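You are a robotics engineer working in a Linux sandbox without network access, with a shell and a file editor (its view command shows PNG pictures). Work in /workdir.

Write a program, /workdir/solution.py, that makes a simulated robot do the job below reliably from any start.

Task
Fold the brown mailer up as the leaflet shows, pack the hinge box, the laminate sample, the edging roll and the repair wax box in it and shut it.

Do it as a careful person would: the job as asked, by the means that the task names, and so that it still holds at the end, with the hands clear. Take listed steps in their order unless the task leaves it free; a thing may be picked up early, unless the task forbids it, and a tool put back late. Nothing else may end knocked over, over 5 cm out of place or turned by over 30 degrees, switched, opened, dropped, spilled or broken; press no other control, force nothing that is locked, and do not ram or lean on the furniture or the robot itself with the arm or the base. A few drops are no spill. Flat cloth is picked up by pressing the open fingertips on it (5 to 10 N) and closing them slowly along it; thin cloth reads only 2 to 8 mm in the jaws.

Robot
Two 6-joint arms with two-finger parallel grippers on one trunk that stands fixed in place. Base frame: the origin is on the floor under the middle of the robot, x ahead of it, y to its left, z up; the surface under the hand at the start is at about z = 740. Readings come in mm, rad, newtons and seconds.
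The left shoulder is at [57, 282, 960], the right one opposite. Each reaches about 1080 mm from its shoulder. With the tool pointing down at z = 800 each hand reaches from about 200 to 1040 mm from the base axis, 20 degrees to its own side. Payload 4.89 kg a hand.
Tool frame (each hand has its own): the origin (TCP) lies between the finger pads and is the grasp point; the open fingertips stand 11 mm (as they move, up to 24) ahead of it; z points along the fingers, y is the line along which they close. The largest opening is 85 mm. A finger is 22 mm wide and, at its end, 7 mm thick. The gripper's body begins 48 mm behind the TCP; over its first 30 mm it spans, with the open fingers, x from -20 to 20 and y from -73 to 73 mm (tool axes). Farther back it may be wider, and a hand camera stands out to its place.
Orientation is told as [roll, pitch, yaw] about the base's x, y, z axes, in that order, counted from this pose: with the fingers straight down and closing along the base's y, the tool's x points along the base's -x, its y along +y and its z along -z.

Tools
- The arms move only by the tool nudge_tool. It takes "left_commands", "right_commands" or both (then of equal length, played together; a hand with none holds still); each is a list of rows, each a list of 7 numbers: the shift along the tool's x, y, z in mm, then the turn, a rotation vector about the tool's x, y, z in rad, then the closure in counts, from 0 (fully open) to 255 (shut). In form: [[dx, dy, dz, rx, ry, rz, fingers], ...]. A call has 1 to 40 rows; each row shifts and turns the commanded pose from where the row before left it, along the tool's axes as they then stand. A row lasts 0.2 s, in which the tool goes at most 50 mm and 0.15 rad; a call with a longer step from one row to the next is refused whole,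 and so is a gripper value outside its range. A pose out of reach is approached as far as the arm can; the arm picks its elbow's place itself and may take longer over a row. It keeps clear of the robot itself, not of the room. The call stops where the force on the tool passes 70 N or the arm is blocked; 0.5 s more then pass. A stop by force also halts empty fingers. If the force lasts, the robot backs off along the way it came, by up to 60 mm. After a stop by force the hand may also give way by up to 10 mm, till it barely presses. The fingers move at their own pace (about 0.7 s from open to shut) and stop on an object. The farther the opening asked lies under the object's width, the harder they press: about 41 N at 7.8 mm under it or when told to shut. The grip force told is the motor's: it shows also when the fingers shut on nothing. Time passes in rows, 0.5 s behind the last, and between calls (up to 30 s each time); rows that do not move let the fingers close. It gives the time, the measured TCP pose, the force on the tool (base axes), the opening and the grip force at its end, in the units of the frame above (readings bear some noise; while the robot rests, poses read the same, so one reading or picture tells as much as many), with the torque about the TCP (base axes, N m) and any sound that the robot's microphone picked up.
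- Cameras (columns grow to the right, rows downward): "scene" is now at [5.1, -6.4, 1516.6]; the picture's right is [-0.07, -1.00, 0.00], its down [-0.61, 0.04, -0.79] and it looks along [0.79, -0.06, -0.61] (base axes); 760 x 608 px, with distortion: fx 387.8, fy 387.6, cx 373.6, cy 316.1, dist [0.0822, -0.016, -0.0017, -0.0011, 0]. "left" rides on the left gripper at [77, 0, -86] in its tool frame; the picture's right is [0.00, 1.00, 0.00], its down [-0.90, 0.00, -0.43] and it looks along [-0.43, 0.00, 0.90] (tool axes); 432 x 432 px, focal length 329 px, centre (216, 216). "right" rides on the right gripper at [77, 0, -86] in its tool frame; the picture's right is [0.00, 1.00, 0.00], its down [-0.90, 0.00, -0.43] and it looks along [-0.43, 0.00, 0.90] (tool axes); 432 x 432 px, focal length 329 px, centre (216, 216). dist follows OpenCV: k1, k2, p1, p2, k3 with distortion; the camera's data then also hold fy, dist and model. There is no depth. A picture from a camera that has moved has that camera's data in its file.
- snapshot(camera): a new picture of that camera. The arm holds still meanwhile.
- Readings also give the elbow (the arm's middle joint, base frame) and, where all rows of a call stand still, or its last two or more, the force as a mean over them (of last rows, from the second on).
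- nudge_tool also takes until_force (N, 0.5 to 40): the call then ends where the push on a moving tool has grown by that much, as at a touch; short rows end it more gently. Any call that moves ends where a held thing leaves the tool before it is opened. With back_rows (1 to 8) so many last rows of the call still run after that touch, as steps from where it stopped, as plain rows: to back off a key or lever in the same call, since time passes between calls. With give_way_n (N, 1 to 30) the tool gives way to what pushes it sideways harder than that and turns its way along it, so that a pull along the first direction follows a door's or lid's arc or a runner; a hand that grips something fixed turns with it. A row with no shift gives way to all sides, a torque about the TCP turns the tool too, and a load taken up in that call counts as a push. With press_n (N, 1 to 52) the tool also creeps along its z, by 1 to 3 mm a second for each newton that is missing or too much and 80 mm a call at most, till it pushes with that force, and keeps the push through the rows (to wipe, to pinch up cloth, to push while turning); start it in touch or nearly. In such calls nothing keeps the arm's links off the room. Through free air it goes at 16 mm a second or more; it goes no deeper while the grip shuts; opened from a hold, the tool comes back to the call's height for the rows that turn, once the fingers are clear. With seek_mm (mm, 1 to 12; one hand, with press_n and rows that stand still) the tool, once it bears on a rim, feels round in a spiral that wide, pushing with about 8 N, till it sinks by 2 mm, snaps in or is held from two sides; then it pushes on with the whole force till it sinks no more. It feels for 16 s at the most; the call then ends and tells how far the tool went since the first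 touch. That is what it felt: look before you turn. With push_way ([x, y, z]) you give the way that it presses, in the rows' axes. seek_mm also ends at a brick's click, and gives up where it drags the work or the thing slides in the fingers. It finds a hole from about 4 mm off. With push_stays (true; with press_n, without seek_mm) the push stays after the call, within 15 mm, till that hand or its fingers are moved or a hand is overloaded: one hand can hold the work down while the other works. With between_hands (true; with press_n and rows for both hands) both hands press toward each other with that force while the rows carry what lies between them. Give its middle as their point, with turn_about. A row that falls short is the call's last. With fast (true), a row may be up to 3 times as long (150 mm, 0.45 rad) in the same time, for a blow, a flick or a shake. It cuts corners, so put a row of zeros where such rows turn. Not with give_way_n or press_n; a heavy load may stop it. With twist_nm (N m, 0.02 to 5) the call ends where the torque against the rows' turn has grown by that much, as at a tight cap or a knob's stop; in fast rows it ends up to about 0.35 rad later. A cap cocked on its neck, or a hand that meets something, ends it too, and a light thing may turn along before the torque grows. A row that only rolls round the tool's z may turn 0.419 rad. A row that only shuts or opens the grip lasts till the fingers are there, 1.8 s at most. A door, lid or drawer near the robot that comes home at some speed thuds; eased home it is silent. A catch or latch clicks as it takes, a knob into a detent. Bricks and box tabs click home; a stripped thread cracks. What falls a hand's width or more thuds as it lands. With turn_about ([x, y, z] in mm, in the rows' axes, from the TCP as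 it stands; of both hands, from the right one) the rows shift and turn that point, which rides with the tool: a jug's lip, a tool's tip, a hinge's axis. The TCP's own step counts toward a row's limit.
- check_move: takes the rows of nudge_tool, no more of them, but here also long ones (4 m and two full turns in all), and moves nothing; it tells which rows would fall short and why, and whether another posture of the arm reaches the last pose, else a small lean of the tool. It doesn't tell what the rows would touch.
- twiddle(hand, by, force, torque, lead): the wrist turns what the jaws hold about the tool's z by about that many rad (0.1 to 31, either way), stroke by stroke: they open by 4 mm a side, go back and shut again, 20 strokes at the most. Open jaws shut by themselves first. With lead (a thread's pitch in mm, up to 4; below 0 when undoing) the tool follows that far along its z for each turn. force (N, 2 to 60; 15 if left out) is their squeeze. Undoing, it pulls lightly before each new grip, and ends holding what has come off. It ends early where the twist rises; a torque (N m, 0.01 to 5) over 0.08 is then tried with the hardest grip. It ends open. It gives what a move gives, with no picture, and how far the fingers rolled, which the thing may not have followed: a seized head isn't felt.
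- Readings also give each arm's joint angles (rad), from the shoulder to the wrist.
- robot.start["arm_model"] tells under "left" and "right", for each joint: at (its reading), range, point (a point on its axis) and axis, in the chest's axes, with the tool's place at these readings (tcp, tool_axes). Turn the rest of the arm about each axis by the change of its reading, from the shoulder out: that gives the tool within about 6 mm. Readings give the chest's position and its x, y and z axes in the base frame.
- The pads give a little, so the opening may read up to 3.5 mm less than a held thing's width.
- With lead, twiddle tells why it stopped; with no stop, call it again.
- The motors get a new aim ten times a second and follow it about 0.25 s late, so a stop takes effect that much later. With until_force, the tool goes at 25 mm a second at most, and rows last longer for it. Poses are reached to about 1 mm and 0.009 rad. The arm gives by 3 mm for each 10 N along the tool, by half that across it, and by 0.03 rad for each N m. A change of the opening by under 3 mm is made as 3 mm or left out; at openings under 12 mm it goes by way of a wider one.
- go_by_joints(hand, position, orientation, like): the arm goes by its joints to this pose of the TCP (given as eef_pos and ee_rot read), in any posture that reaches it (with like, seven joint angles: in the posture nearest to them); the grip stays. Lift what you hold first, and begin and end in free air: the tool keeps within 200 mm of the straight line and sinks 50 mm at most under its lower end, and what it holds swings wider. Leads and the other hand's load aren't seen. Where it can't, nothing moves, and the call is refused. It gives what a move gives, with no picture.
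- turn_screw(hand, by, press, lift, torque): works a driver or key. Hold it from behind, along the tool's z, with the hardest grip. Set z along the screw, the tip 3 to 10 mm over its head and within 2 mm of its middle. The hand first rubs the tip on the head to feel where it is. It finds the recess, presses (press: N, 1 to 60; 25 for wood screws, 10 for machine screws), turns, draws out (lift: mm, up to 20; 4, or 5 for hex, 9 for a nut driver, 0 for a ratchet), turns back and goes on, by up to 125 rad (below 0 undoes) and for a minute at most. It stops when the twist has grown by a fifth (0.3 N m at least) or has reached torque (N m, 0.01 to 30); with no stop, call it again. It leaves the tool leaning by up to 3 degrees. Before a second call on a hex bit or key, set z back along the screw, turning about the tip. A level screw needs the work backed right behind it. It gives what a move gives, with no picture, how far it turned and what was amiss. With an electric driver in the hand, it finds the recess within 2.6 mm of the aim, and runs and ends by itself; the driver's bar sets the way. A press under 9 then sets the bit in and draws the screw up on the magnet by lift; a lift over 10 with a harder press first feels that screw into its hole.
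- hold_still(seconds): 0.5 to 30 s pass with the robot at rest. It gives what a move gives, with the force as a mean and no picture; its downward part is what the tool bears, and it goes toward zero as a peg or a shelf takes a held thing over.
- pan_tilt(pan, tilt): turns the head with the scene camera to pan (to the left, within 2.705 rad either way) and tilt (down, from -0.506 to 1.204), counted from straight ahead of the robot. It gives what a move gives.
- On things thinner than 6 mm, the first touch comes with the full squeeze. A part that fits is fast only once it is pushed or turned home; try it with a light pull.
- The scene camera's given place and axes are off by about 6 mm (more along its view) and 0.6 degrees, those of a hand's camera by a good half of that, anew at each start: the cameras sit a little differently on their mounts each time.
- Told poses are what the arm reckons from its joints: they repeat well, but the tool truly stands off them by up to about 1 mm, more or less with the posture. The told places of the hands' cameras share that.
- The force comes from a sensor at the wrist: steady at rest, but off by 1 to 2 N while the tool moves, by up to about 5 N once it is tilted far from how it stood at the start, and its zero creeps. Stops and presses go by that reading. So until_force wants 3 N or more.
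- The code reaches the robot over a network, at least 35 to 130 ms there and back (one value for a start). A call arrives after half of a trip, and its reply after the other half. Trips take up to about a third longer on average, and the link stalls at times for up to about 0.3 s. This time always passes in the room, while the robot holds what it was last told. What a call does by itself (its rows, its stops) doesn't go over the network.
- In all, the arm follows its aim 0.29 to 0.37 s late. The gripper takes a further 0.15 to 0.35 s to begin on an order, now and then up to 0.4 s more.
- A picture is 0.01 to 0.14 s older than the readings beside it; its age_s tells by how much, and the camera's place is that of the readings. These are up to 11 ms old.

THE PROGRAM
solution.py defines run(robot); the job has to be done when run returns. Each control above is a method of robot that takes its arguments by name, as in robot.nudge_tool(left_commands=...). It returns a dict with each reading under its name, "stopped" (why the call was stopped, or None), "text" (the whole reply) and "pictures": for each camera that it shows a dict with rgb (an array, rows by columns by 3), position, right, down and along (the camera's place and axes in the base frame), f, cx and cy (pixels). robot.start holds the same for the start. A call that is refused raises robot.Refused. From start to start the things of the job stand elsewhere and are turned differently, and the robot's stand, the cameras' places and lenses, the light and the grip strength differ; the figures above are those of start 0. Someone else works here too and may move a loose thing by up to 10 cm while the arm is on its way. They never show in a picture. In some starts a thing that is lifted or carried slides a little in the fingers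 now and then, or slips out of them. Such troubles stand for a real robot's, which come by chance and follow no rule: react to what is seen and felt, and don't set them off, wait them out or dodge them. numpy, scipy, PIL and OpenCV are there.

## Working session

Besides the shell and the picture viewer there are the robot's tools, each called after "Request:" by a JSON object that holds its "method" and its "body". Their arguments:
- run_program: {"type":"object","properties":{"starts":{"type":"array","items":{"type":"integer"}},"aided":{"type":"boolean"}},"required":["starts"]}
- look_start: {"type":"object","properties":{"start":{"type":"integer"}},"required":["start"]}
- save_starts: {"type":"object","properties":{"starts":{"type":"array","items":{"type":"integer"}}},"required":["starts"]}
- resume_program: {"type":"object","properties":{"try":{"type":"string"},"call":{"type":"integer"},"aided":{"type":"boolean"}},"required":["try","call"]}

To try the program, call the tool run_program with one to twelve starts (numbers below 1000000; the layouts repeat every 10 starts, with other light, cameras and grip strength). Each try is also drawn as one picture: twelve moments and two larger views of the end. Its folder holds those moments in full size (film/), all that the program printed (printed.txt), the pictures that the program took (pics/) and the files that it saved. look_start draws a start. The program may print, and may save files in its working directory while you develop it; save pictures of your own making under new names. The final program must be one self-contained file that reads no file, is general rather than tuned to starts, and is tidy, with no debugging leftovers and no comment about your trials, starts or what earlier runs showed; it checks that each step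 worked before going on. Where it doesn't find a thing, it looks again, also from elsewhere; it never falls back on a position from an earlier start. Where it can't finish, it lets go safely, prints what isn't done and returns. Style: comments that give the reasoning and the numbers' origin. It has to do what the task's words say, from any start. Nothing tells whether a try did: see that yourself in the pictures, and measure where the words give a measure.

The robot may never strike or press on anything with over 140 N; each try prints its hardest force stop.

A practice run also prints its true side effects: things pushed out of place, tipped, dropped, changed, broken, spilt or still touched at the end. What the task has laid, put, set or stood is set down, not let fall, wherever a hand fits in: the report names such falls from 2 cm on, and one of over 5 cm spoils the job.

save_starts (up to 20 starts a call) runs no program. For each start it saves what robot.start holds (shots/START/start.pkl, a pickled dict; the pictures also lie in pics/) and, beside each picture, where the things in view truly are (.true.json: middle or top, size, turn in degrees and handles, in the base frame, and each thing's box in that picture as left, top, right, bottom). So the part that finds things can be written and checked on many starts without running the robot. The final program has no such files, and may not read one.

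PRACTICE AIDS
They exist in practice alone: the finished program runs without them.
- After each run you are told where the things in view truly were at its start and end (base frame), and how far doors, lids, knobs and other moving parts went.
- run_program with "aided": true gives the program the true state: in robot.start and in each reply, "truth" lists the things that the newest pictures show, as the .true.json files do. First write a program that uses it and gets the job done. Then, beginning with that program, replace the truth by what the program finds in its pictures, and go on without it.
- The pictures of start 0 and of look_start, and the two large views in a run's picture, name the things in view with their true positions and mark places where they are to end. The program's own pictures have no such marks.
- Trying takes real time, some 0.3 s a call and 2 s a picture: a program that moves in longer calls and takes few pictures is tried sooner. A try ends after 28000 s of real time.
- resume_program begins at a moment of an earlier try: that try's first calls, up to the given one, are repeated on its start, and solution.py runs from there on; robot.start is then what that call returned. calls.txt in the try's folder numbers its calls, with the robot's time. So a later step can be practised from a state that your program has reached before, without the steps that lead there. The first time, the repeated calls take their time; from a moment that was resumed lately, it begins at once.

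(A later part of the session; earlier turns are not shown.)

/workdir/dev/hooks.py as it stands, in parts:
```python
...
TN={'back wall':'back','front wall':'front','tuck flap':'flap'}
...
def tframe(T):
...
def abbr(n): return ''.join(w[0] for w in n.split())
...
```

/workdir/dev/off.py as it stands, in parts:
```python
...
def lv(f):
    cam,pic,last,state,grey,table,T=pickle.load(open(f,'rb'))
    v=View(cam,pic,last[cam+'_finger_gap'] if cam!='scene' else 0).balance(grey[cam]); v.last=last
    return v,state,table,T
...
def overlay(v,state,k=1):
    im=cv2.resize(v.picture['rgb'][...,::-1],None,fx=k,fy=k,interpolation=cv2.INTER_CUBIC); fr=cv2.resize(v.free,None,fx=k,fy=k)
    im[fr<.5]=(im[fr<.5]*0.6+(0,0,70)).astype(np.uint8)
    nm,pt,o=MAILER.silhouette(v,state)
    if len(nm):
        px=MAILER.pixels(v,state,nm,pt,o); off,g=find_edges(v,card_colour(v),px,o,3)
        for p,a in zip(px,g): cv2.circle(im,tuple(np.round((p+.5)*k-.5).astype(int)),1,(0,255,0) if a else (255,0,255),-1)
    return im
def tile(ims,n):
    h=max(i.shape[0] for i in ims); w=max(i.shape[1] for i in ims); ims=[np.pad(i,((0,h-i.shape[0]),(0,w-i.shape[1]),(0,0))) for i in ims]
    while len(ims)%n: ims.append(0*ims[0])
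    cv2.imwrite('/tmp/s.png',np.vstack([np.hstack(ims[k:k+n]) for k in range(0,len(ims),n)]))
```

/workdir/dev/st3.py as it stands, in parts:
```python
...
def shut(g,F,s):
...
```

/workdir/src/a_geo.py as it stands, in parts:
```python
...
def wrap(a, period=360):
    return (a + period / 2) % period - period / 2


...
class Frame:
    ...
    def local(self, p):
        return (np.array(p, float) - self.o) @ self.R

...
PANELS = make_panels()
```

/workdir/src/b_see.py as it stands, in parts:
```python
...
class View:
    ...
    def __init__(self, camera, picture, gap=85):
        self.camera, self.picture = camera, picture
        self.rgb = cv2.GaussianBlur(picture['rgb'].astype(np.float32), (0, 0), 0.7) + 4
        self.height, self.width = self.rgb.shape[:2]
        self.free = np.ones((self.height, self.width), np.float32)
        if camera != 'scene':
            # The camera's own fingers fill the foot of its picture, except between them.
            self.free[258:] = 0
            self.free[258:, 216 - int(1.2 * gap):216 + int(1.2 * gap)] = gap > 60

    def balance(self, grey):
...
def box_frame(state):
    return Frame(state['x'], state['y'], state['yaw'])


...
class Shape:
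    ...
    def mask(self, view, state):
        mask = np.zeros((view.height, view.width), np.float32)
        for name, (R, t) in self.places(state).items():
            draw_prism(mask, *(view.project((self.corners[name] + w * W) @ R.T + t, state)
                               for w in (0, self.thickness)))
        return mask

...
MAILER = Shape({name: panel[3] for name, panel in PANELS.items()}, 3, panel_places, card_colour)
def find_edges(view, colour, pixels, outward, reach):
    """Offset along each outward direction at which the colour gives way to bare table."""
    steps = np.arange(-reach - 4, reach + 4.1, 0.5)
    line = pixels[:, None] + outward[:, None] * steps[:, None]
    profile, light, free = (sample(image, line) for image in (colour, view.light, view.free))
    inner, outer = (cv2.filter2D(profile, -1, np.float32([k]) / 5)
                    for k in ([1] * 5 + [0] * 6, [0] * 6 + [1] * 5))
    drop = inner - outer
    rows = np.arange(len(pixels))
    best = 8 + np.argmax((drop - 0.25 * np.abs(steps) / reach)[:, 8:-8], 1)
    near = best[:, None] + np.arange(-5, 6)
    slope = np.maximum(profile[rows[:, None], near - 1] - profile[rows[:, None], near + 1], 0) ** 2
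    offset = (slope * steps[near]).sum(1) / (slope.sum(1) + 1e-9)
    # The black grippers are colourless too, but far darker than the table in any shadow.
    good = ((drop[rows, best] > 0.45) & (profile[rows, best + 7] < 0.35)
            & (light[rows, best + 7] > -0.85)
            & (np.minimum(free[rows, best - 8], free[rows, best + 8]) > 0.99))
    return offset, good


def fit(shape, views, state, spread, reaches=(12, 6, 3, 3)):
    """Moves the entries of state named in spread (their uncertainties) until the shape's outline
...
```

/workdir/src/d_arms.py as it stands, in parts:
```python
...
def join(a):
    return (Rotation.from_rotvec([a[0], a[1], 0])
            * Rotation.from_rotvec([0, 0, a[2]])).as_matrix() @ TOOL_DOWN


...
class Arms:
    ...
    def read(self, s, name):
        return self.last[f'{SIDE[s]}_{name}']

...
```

View /tmp/s.png

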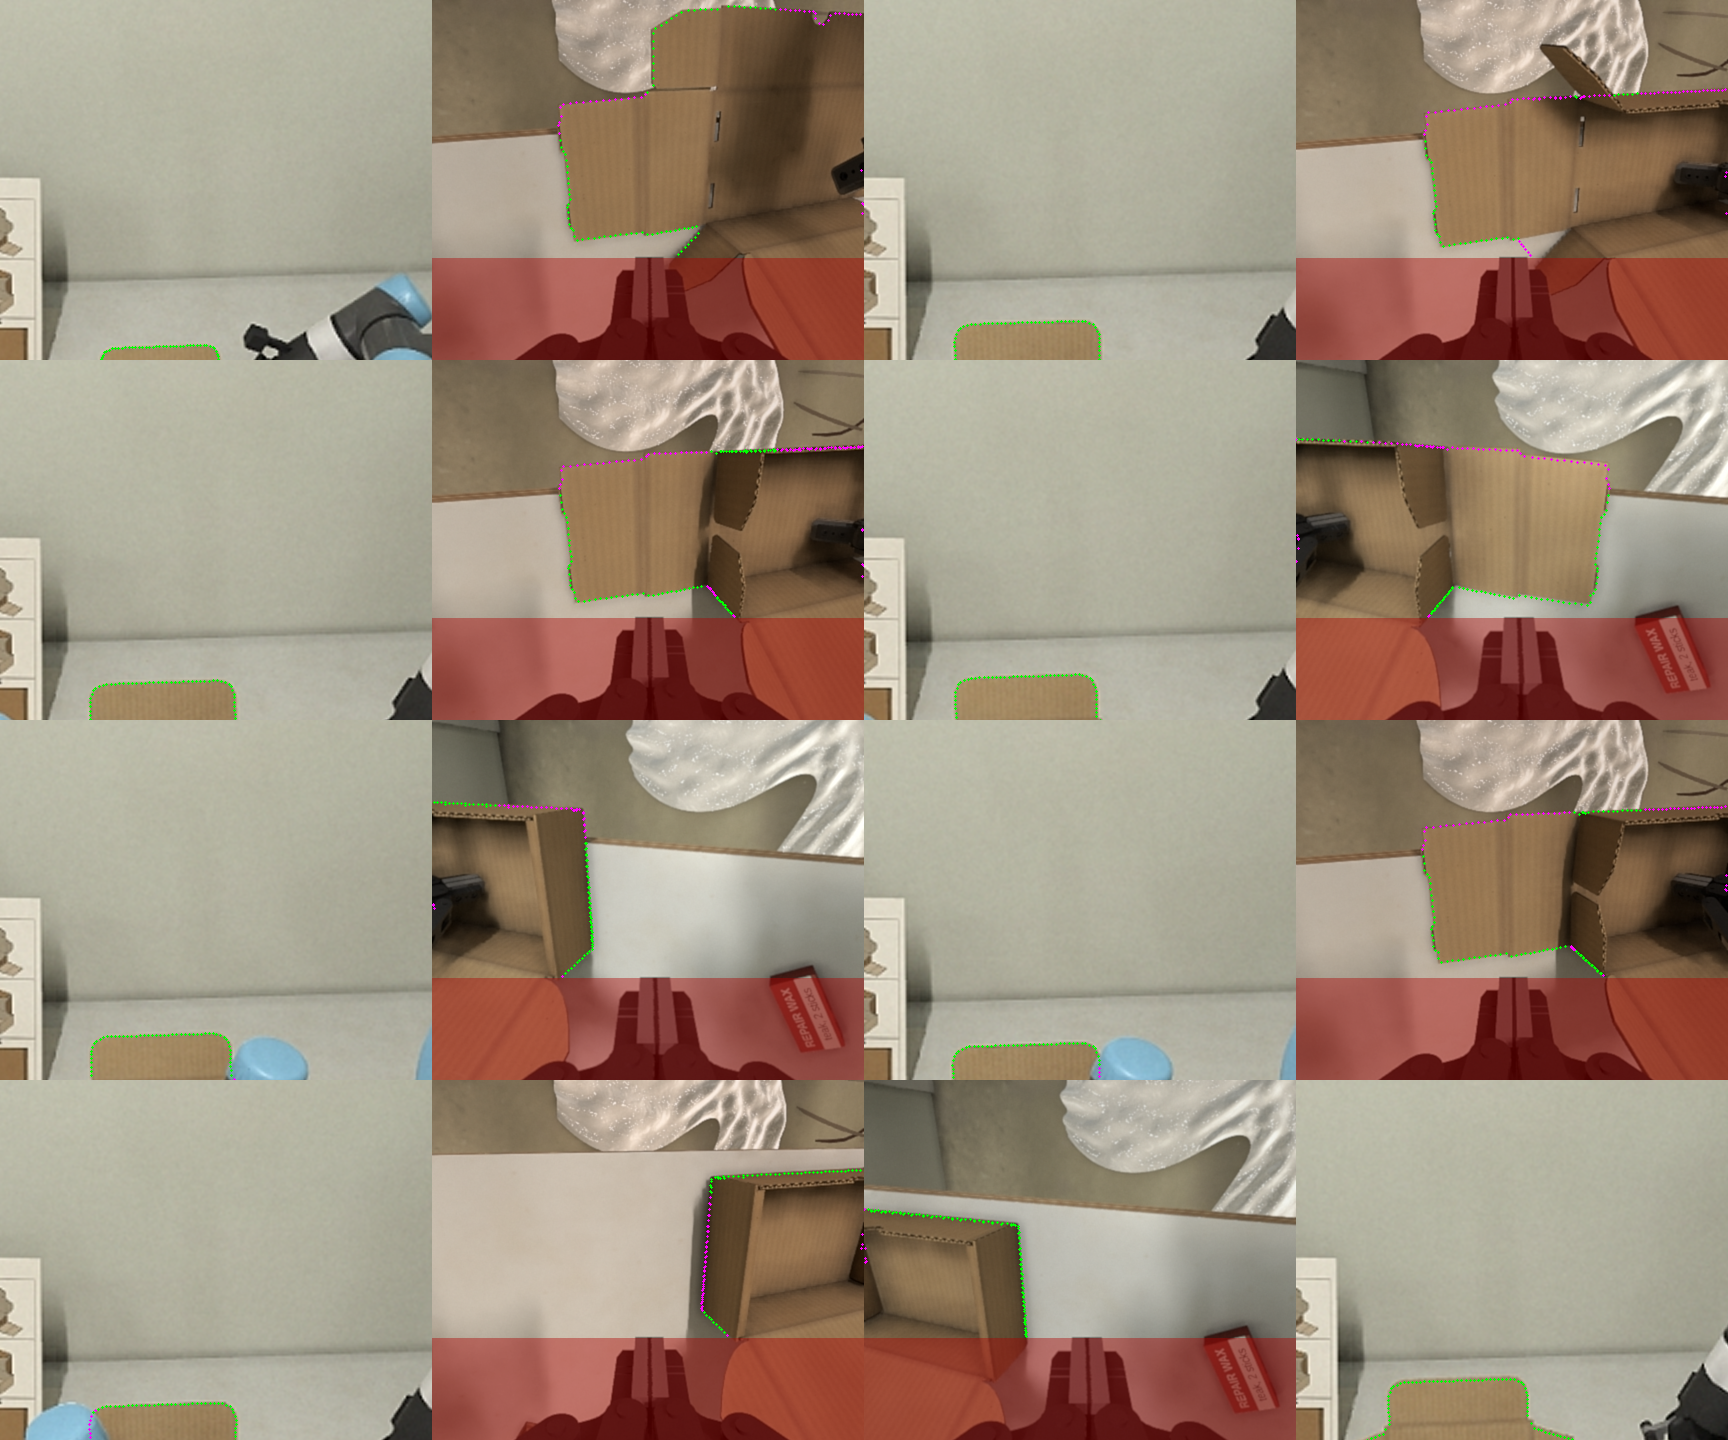

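```bash
cd /workdir && python3 - <<'E'
s=open('src/b_see.py').read()
s=s.replace("""            # The camera's own fingers fill the foot of its picture, except between them.
            self.free[258:] = 0
            self.free[258:, 216 - int(1.2 * gap):216 + int(1.2 * gap)] = gap > 60
""","""            # The hand's own fingers fill the foot of its picture: the sides when they are open,
            # the middle when they are shut.
            self.free[254:] = 0
            if gap > 80:
                self.free[:400, 116:316] = 1
            elif gap < 3:
                self.free[:320, :166] = self.free[:320, 266:] = 1
""").replace("> -0.85)","> -1.3)")
s+='''

def search_state(views, state, ranges):
    """Tries each entry of state over its range (low, high, step) and keeps the value at which the
    mailer covers most card and least else. The black grippers and the floor count for neither."""
    evidence = []
    for view in views:
        card = np.clip(view.warm / 0.2 - 1.1, -1, 1)
        evidence.append(card * view.free * ((view.light > -1) | (card > 0)) * (view.warm > -0.2))

    def score(trial):
        return sum(float((MAILER.mask(v, trial) * e).sum()) for v, e in zip(views, evidence))

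    for key, (low, high, step) in list(ranges.items()) * min(2, len(ranges)):
        values = np.arange(low, high + step / 2, step)
        scores = np.array([score({**state, key: value}) for value in values])
        # Where card lies before card, many values do as well: then the expected one stands.
        close = values[scores > scores.max() - 60]
        state = {**state, key: float(close[np.argmin(abs(close - state.get(key, 0)))])}
    return state
'''
open('src/b_see.py','w').write(s)
E
cat > /tmp/t6.py <<'E'
exec(open('/workdir/dev/off.py').read())
def track(views,state,angles,loose=4):
    state=search_state(views,state,{k:(*r,5) for k,r in angles.items()})
    spread={k:(6 if k in angles else 3 if state.get(k) else 0.7) for k in PANELS if k!='base'}
    return fit(MAILER,views,state,{**spread,'x':loose,'y':loose,'yaw':loose/3},(12,8,4,3,3))
ims=[]
seq=[((72,),{'back':12,'lid':5,'right wing':55},{}),((82,83),{'back':92,'lid':-23,'left back ear':-44,'right back ear':-44,'right wing':33},{'back':(0,130),'lid':(-40,40)}),((87,88),{},{}),
((95,96),{'front':92,'left front ear':-44,'right front ear':-44},{'front':(0,130)}),((103,104),{'right back ear':90},{'right back ear':(-45,100)}),((111,112),{'right front ear':90},{'right front ear':(-45,100)}),((119,120),{},{}),
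((127,128),{'left back ear':90},{'left back ear':(-45,100)}),((135,136),{'left front ear':90},{'left front ear':(-45,100)}),((144,145),{'front':92,'back':92},{}),((166,167),{'left outer':90,'left top':90,'left inner':90},{}),((174,175),{},{}),((201,202,203),{'right outer':90,'right top':90,'right inner':90,'right wing':0},{})]
state=None
import time
for ns,setv,ang in seq:
    L=[lv(f'runs/043_start0/v{n:03d}.pkl') for n in ns]; views=[l[0] for l in L]; T={}
    for l in L: T.update(l[3])
    if state is None: state=L[0][1]
    if ns[0]==201: state['x']+=44
    state.update(setv); t0=time.time(); state,ag=track(views,state,ang); F=tframe(T)
    print(ns,np.round(F.local(box_frame(state).o)[:2],1),round(wrap(state['yaw']-F.yaw),1),ag,' '.join(f"{abbr(n)}={state.get(TN.get(n,n),0):.0f}/{t['now']:.0f}" for n,t in sorted(T.items()) if 'now' in t and abs(t['now'])+abs(state.get(TN.get(n,n),0))>3),round(time.time()-t0,1))
    if ns[0] in(72,82,95,111,135,166,174,201): ims+=[overlay(v,state,2)[600:960,560:992] if v.camera=='scene' else overlay(v,state)[:360] for v in views]
tile(ims,4)
E
python3 /tmp/t6.py
```

```text
(72,) [ 1.2 -0.1] 0.2 176 bw=11/11 l=5/6 rlw=55/54 0.1
(82, 83) [ 0.9 -0.6] 0.2 291 bw=90/90 fw=-1/-2 lbe=-43/-44 l=-23/-23 rbe=-43/-44 rlw=35/34 0.6
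(87, 88) [0.6 0. ] 0.2 269 bw=90/90 fw=-2/-2 lbe=-43/-44 l=-23/-23 rlw=36/34 0.2
(95, 96) [ 0.6 -0.3] 0.0 269 bw=89/90 fw=94/94 lbe=-43/-44 lfe=-44/-44 l=-22/-23 rlw=36/34 0.4
(103, 104) [ 0.7 -0.2] 0.1 292 bw=84/83 fw=94/94 lbe=-43/-44 lfe=-44/-44 l=-24/-23 rbe=88/87 rlw=35/34 0.3
(111, 112) [ 0.7 -0.4] -0.0 283 bw=83/83 fw=94/84 lbe=-43/-44 lfe=-44/-44 l=-24/-23 rbe=87/87 rfe=90/88 0.3
(119, 120) [-0. -1.] -0.0 256 bw=82/83 fw=94/84 lbe=-44/-44 l=-24/-23 rbe=87/87 rfe=90/88 rlw=36/34 0.1
(127, 128) [ 0.3 -1. ] 0.1 278 bw=79/80 fw=94/84 lbe=88/86 l=-24/-23 rbe=87/87 rfe=90/88 rlw=36/34 0.3
(135, 136) [-0.  -1.9] -0.0 279 bw=78/80 fw=94/84 lbe=88/86 lfe=90/88 l=-23/-24 rbe=87/87 rfe=90/88 rlw=36/34 0.3
(144, 145) [ 0.4 -0.4] 0.2 274 bw=92/92 fw=92/92 lbe=88/86 lfe=90/88 l=-20/-20 rbe=86/87 rfe=90/88 rlw=36/34 0.1
(166, 167) [ 0.5 -0.8] 0.5 258 bw=90/90 fw=92/91 lbe=88/90 lfe=90/90 liw=90/86 low=89/90 lwt=90/93 l=-21/-20 rbe=86/87 rfe=90/88 rlw=36/34 0.1
(174, 175) [ 0.9 -0.4] 0.1 283 bw=90/90 fw=92/91 liw=90/86 low=89/90 lwt=90/93 l=-21/-20 rbe=87/87 rfe=90/88 rlw=36/34 0.1
(201, 202, 203) [ 0.9 -1.5] 0.4 593 liw=90/86 low=89/90 lwt=90/93 l=-23/-26 rbe=84/90 rfe=90/90 riw=90/86 rlw=-0/-4 row=89/90 rwt=90/94 0.2
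```

View /tmp/s.png

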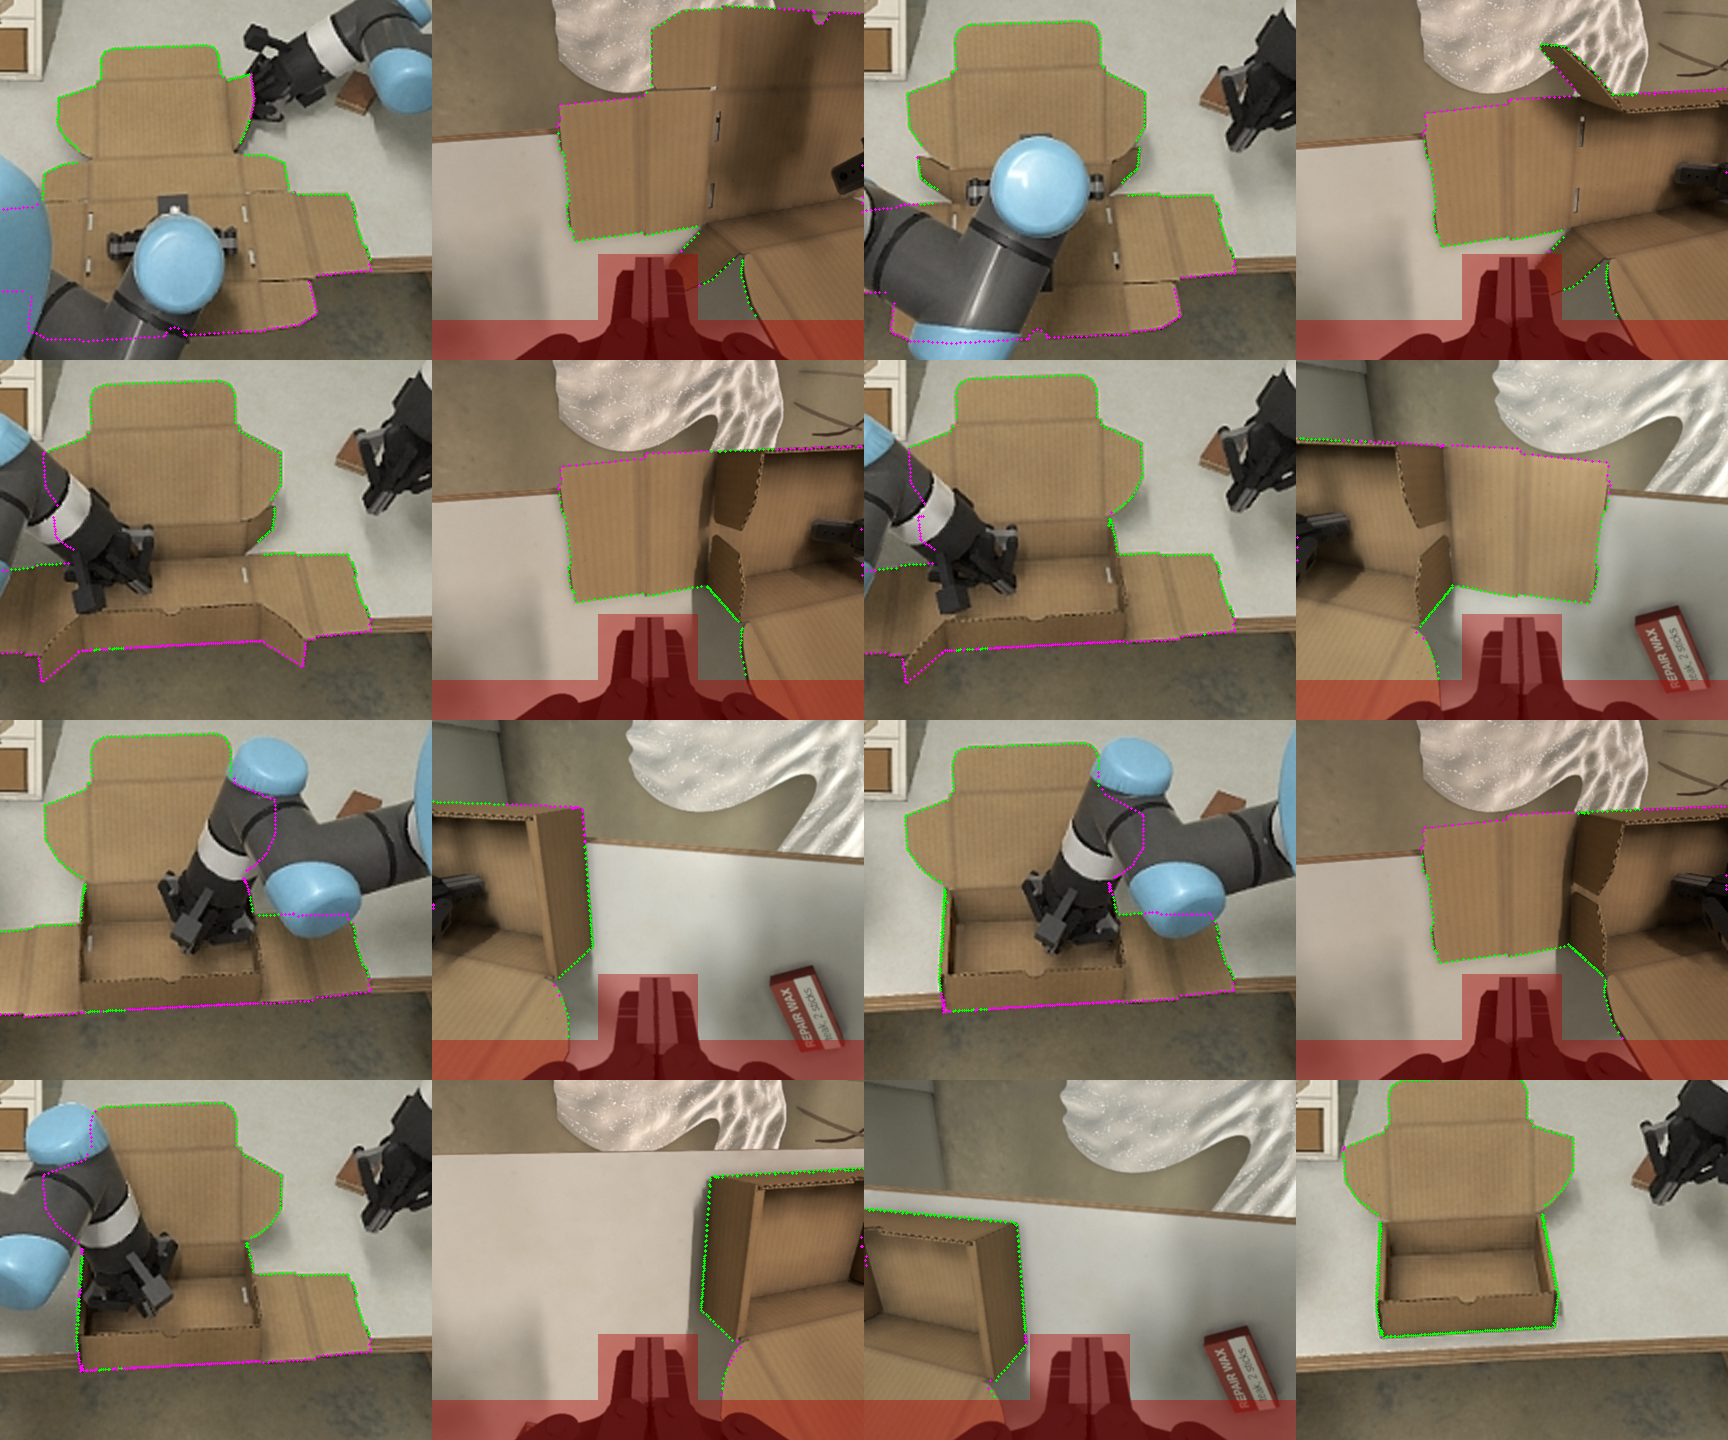

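```bash
cd /workdir && wc -l src/*.py dev/*.py && cat src/a_geo.py src/b_see.py
```

```text
   104 src/a_geo.py
   229 src/b_see.py
   141 src/c_find.py
   170 src/d_arms.py
   316 src/e_lay.py
   229 src/f_fold.py
    98 dev/col.py
     6 dev/crop.py
    17 dev/geo.py
    67 dev/hooks.py
    28 dev/kin.py
    23 dev/lib0.py
   152 dev/lib1.py
    23 dev/off.py
    14 dev/ortho.py
    24 dev/run.py
    61 dev/st1.py
    60 dev/st2.py
    83 dev/st3.py
    39 dev/st4.py
  1884 total
import itertools
import math
import re

import cv2
import numpy as np
from scipy.optimize import least_squares
from scipy.spatial import cKDTree
from scipy.spatial.transform import Rotation

# ---------------------------------------------------------------- geometry
# Lengths are in mm, angles in degrees. A Frame has its origin on the table; the box's frame
# has u to the right, v from the front wall to the lid, and w up.

U, V, W = np.eye(3)
TABLE_Z = 740.0
TOOL_DOWN = np.diag([-1.0, 1.0, -1.0])


class Trouble(Exception):
    """A step did not work."""


def sind(a):
    return math.sin(math.radians(a))


def cosd(a):
    return math.cos(math.radians(a))


def wrap(a, period=360):
    return (a + period / 2) % period - period / 2


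def norm(v):
    return float(np.linalg.norm(v))


def lin(x, xs, ys):
    return float(np.interp(x, xs, ys))


def rot(axis, angle):
    return cv2.Rodrigues(np.array(axis, float) * math.radians(angle))[0]


class Frame:
    def __init__(self, x, y, yaw):
        self.x, self.y, self.yaw = x, y, yaw
        self.o, self.R = np.array([x, y, TABLE_Z]), rot(W, yaw)

    def world(self, p):
        return np.array(p, float) @ self.R.T + self.o

    def local(self, p):
        return (np.array(p, float) - self.o) @ self.R

    def pose(self, p, R, point=(0, 0, 24.1)):
        """Tool pose that puts a point of the tool (by default the shut fingertips) at p."""
        R = self.R @ R
        return self.world(p) - R @ np.array(point, float), R


# ---------------------------------------------------------------- the mailer
# Outlines of the flat blank, measured in rectified pictures. The card is 3 mm thick and each
# panel turns about a crease at half that height. Entries: parent, point on the crease, axis
# (a positive angle folds as the leaflet shows), outline.

def both_halves(half):
    return half + [(-u, v) for u, v in half[::-1]]


def make_panels():
    ear = [(100, 67.5), (159.7, 67.5), (159.7, 109.2), (135, 122.7), (100, 125.3)]
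    inner = [(173.1, 61.5), (234, 58.5), (234, 46), (237, 45), (237, 23), (234, 22)]
    panels = {
        'base': (None, None, None, both_halves([(103.4, -64), (103.4, 64)])),
        'front': ('base', (0, -64), -U, both_halves(
            [(100, -64), (100, -127.3), (10, -127.3), (7, -120), (0.1, -117.3)])),
        'back': ('base', (0, 64), U, both_halves([(100, 64), (100, 127)])),
        'lid': ('back', (0, 127), U, both_halves([(92.2, 127), (92.2, 251.7)])),
        'flap': ('lid', (0, 251.7), U, both_halves(
            [(87.5, 251.7), (87.5, 288), (82, 302), (68, 308)])),
    }
    for s, side in SIDE.items():
        for name, parent, u, outline in (
                ('front ear', 'front', 100, [(a, -b) for a, b in ear]),
                ('back ear', 'back', 100, ear),
                ('outer', 'base', 103.4,
                 [(103.4, -65.5), (166.3, -65.5), (166.3, 65.5), (103.4, 65.5)]),
                ('top', side + ' outer', 166.3,
                 [(166.3, -61.5), (173.1, -61.5), (173.1, 61.5), (166.3, 61.5)]),
                ('inner', side + ' top', 173.1,
                 [(a, -b) for a, b in inner] + inner[::-1]),
                ('wing', 'lid', 92.2,
                 [(92.2, 128), (110, 136), (131.5, 155.5), (146, 182), (146.2, 225.5),
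                  (92.2, 244.4)])):
            panels[f'{side} {name}'] = (parent, (s * u, 0), -s * V, [(s * a, b) for a, b in outline])
    return panels


SIDE = {1: 'right', -1: 'left'}
PANELS = make_panels()


# ---------------------------------------------------------------- seeing
# Each camera has its own colour cast, so colours are taken relative to the grey table top.
# "Warmth" is log(red / blue): 0 for the table, 0.42 for the card, 0.2 for the floor.

CARD_WARMTH = 0.42
TABLE_SIZE = (600, 1200)


class View:
    """A picture with its camera. `state` holds the corrections to the camera's told place."""

    def __init__(self, camera, picture, gap=85):
        self.camera, self.picture = camera, picture
        self.rgb = cv2.GaussianBlur(picture['rgb'].astype(np.float32), (0, 0), 0.7) + 4
        self.height, self.width = self.rgb.shape[:2]
        self.free = np.ones((self.height, self.width), np.float32)
        if camera != 'scene':
            # The hand's own fingers fill the foot of its picture: the sides when they are open,
            # the middle when they are shut.
            self.free[254:] = 0
            if gap > 80:
                self.free[:400, 116:316] = 1
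            elif gap < 3:
                self.free[:320, :166] = self.free[:320, 266:] = 1

    def balance(self, grey):
        self.rgb = self.rgb / np.float32(grey)
        log = np.log(self.rgb)
        self.warm, self.red = log[..., 0] - log[..., 2], log[..., 0] - log[..., 1]
        # Exposure changes from picture to picture, so lightness counts from its bright parts.
        self.light = log.mean(2) - np.percentile(log.mean(2)[self.free > 0], 85)
        return self

    def place(self, state):
        told = np.stack([self.picture[k] for k in ('right', 'down', 'along')], 1)
        c = np.array([state.get((self.camera, i), 0.0) for i in range(6)])
        return self.picture['position'] + told @ c[:3], told @ rot(c[3:], 1)

    def project(self, points, state):
        eye, axes = self.place(state)
        d, c = (np.asarray(points, float) - eye) @ axes, self.picture
        x, y = (np.clip(d[..., i] / np.maximum(d[..., 2], 10), -3, 3) for i in (0, 1))
        if 'dist' in c:
            k1, k2, p1, p2 = c['dist'][:4]
            r = np.minimum(x * x + y * y, 3)
            k = 1 + k1 * r + k2 * r * r
            x, y = (x * k + 2 * p1 * x * y + p2 * (r + 2 * x * x),
                    y * k + 2 * p2 * x * y + p1 * (r + 2 * y * y))
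        return np.stack([c['f'] * x + c['cx'], c.get('fy', c['f']) * y + c['cy']], -1) - 0.5


def sample(image, pixels):
    pixels = np.float32(pixels)
    flat = pixels.ndim == 2
    pixels = pixels[None] if flat else pixels
    out = cv2.remap(image, pixels[..., 0], pixels[..., 1], cv2.INTER_LINEAR)
    return out[0] if flat else out


def grid(xs, ys, z=TABLE_Z):
    x, y = np.meshgrid(xs, ys, indexing='ij')
    return np.stack([x, y, np.full(x.shape, z)], -1)


def table_grey(view):
    """Colour of the table: the middle of the less warm part of what lies before the robot."""
    pixels = view.project(grid(np.arange(680, 950, 6), np.arange(-480, 480, 6)), {})
    rgb = sample(view.rgb, pixels)[sample(view.free, pixels) > 0.99]
    rgb = rgb[rgb.sum(1) > 0.6 * np.median(rgb.sum(1))]
    warm = np.log(rgb[:, 0] / rgb[:, 2])
    return np.median(rgb[warm < np.percentile(warm, 15) + 0.15], 0)


def box_frame(state):
    return Frame(state['x'], state['y'], state['yaw'])


def panel_places(state):
    """Rotation and shift that take each panel from the flat blank to the room."""
    frame = box_frame(state)
    places = {'base': (frame.R, frame.o)}
    for name, (parent, crease, axis, _) in PANELS.items():
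        if parent:
            Q, c = rot(axis, state.get(name, 0.0)), np.array([*crease, 1.5])
            R, t = places[parent]
            places[name] = R @ Q, R @ (c - Q @ c) + t
    return places


def draw_prism(mask, low, high):
    low, high = (np.round(p * 16).astype(np.int32) for p in (low, high))
    for face in (low, high):
        cv2.fillPoly(mask, [face], 1, shift=4)
    for side in np.stack([low, np.roll(low, 1, 0), np.roll(high, 1, 0), high], 1):
        cv2.fillConvexPoly(mask, side, 1, shift=4)


class Shape:
    """Flat outlines with a thickness, each placed by places(state); `colour` maps a view to
    1 where it shows the shape's colour and 0 where it shows the table."""

    def __init__(self, outlines, thickness, places, colour):
        self.thickness, self.places, self.colour = thickness, places, colour
        self.corners, self.rims = {}, {}
        for name, outline in outlines.items():
            corners = np.array([(u, v, 0.0) for u, v in outline])
            rim = []
            for a, b in zip(corners, np.roll(corners, -1, 0)):
                n = max(1, round(norm(b - a) / 5))
                rim += [(a + (b - a) * (i + 0.5) / n, (b - a) / norm(b - a)) for i in range(n)]
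            self.corners[name], self.rims[name] = corners, np.array(rim)

    def mask(self, view, state):
        mask = np.zeros((view.height, view.width), np.float32)
        for name, (R, t) in self.places(state).items():
            draw_prism(mask, *(view.project((self.corners[name] + w * W) @ R.T + t, state)
                               for w in (0, self.thickness)))
        return mask

    def silhouette(self, view, state):
        """Points of the shape on its outline in the picture, with the outward direction there."""
        mask = self.mask(view, state)
        names, points, outward = [], [], []
        for name, (R, t) in self.places(state).items():
            rim, along = self.rims[name][:, 0], self.rims[name][:, 1]
            low, high, ahead = (view.project((rim + d) @ R.T + t, state)
                                for d in (0, self.thickness * W, along))
            across = (ahead - low)[:, ::-1] * (1, -1)
            across /= np.linalg.norm(across, axis=1, keepdims=True) + 1e-9
            for n in (across, -across):
                upper = (((high - low) * n).sum(1) > 0)[:, None]
                pixel = np.where(upper, high, low)
                keep = sample(view.free, pixel) > 0.99
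                for step in (2, 5):
                    keep &= sample(mask, pixel + step * n) < 0.3
                names += [name] * int(keep.sum())
                points.append((rim + upper * self.thickness * W)[keep])
                outward.append(n[keep])
        return np.array(names), np.vstack(points), np.vstack(outward)

    def pixels(self, view, state, names, points, outward):
        world = np.zeros_like(points)
        for name, (R, t) in self.places(state).items():
            own = names == name
            world[own] = points[own] @ R.T + t
        return view.project(world, state) + state.get((view.camera, 'blur'), 0.0) * outward


def card_colour(view):
    return np.clip(view.warm / CARD_WARMTH, 0, 1)


MAILER = Shape({name: panel[3] for name, panel in PANELS.items()}, 3, panel_places, card_colour)


def find_edges(view, colour, pixels, outward, reach):
    """Offset along each outward direction at which the colour gives way to bare table."""
    steps = np.arange(-reach - 4, reach + 4.1, 0.5)
    line = pixels[:, None] + outward[:, None] * steps[:, None]
    profile, light, free = (sample(image, line) for image in (colour, view.light, view.free))
    inner, outer = (cv2.filter2D(profile, -1, np.float32([k]) / 5)
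                    for k in ([1] * 5 + [0] * 6, [0] * 6 + [1] * 5))
    drop = inner - outer
    rows = np.arange(len(pixels))
    best = 8 + np.argmax((drop - 0.25 * np.abs(steps) / reach)[:, 8:-8], 1)
    near = best[:, None] + np.arange(-5, 6)
    slope = np.maximum(profile[rows[:, None], near - 1] - profile[rows[:, None], near + 1], 0) ** 2
    offset = (slope * steps[near]).sum(1) / (slope.sum(1) + 1e-9)
    # The black grippers are colourless too, but far darker than the table in any shadow.
    good = ((drop[rows, best] > 0.45) & (profile[rows, best + 7] < 0.35)
            & (light[rows, best + 7] > -1.3)
            & (np.minimum(free[rows, best - 8], free[rows, best + 8]) > 0.99))
    return offset, good


def fit(shape, views, state, spread, reaches=(12, 6, 3, 3)):
    """Moves the entries of state named in spread (their uncertainties) until the shape's outline
    lies on the edges in the views. Returns the new state and the number of points that agree."""
    keys, sigma = list(spread), np.array(list(spread.values()), float)
    state = {**{k: 0.0 for k in keys}, **state}
    start = np.array([state[k] for k in keys], float)
    colours, agree = [shape.colour(view) for view in views], 0
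    for reach in reaches:
        rows, misses = [], []
        for view, colour in zip(views, colours):
            names, points, outward = shape.silhouette(view, state)
            if not len(names):
                continue
            pixels = shape.pixels(view, state, names, points, outward)
            offset, good = find_edges(view, colour, pixels, outward, reach)
            names, points, outward, pixels = names[good], points[good], outward[good], pixels[good]
            moved = [shape.pixels(view, {**state, k: state[k] + 0.05}, names, points, outward)
                     for k in keys]
            rows.append(np.stack([((m - pixels) * outward).sum(1) / 0.05 for m in moved], 1))
            misses.append(offset[good])
        if not rows:
            return state, 0
        J, miss = np.vstack(rows), np.concatenate(misses)
        now, step = np.array([state[k] for k in keys]), np.zeros(len(keys))
        # Neighbouring points share their errors, so a point counts as good to 2 pixels only.
        for scale in np.geomspace(reach, max(0.7, reach / 6), 6):
            weight = 0.25 / (1 + ((miss - J @ step) / scale) ** 2) ** 2
            step = np.linalg.solve(J.T @ (J * weight[:, None]) + np.diag(sigma ** -2),
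                                   J.T @ (weight * miss) + (start - now) / sigma ** 2)
        state = {**state, **dict(zip(keys, now + step))}
        agree = int((np.abs(miss - J @ step) < 1.5).sum())
    return state, agree


def search_state(views, state, ranges):
    """Tries each entry of state over its range (low, high, step) and keeps the value at which the
    mailer covers most card and least else. The black grippers and the floor count for neither."""
    evidence = []
    for view in views:
        card = np.clip(view.warm / 0.2 - 1.1, -1, 1)
        evidence.append(card * view.free * ((view.light > -1) | (card > 0)) * (view.warm > -0.2))

    def score(trial):
        return sum(float((MAILER.mask(v, trial) * e).sum()) for v, e in zip(views, evidence))

    for key, (low, high, step) in list(ranges.items()) * min(2, len(ranges)):
        values = np.arange(low, high + step / 2, step)
        scores = np.array([score({**state, key: value}) for value in values])
        # Where card lies before card, many values do as well: then the expected one stands.
        close = values[scores > scores.max() - 60]
        state = {**state, key: float(close[np.argmin(abs(close - state.get(key, 0)))])}
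    return state
```

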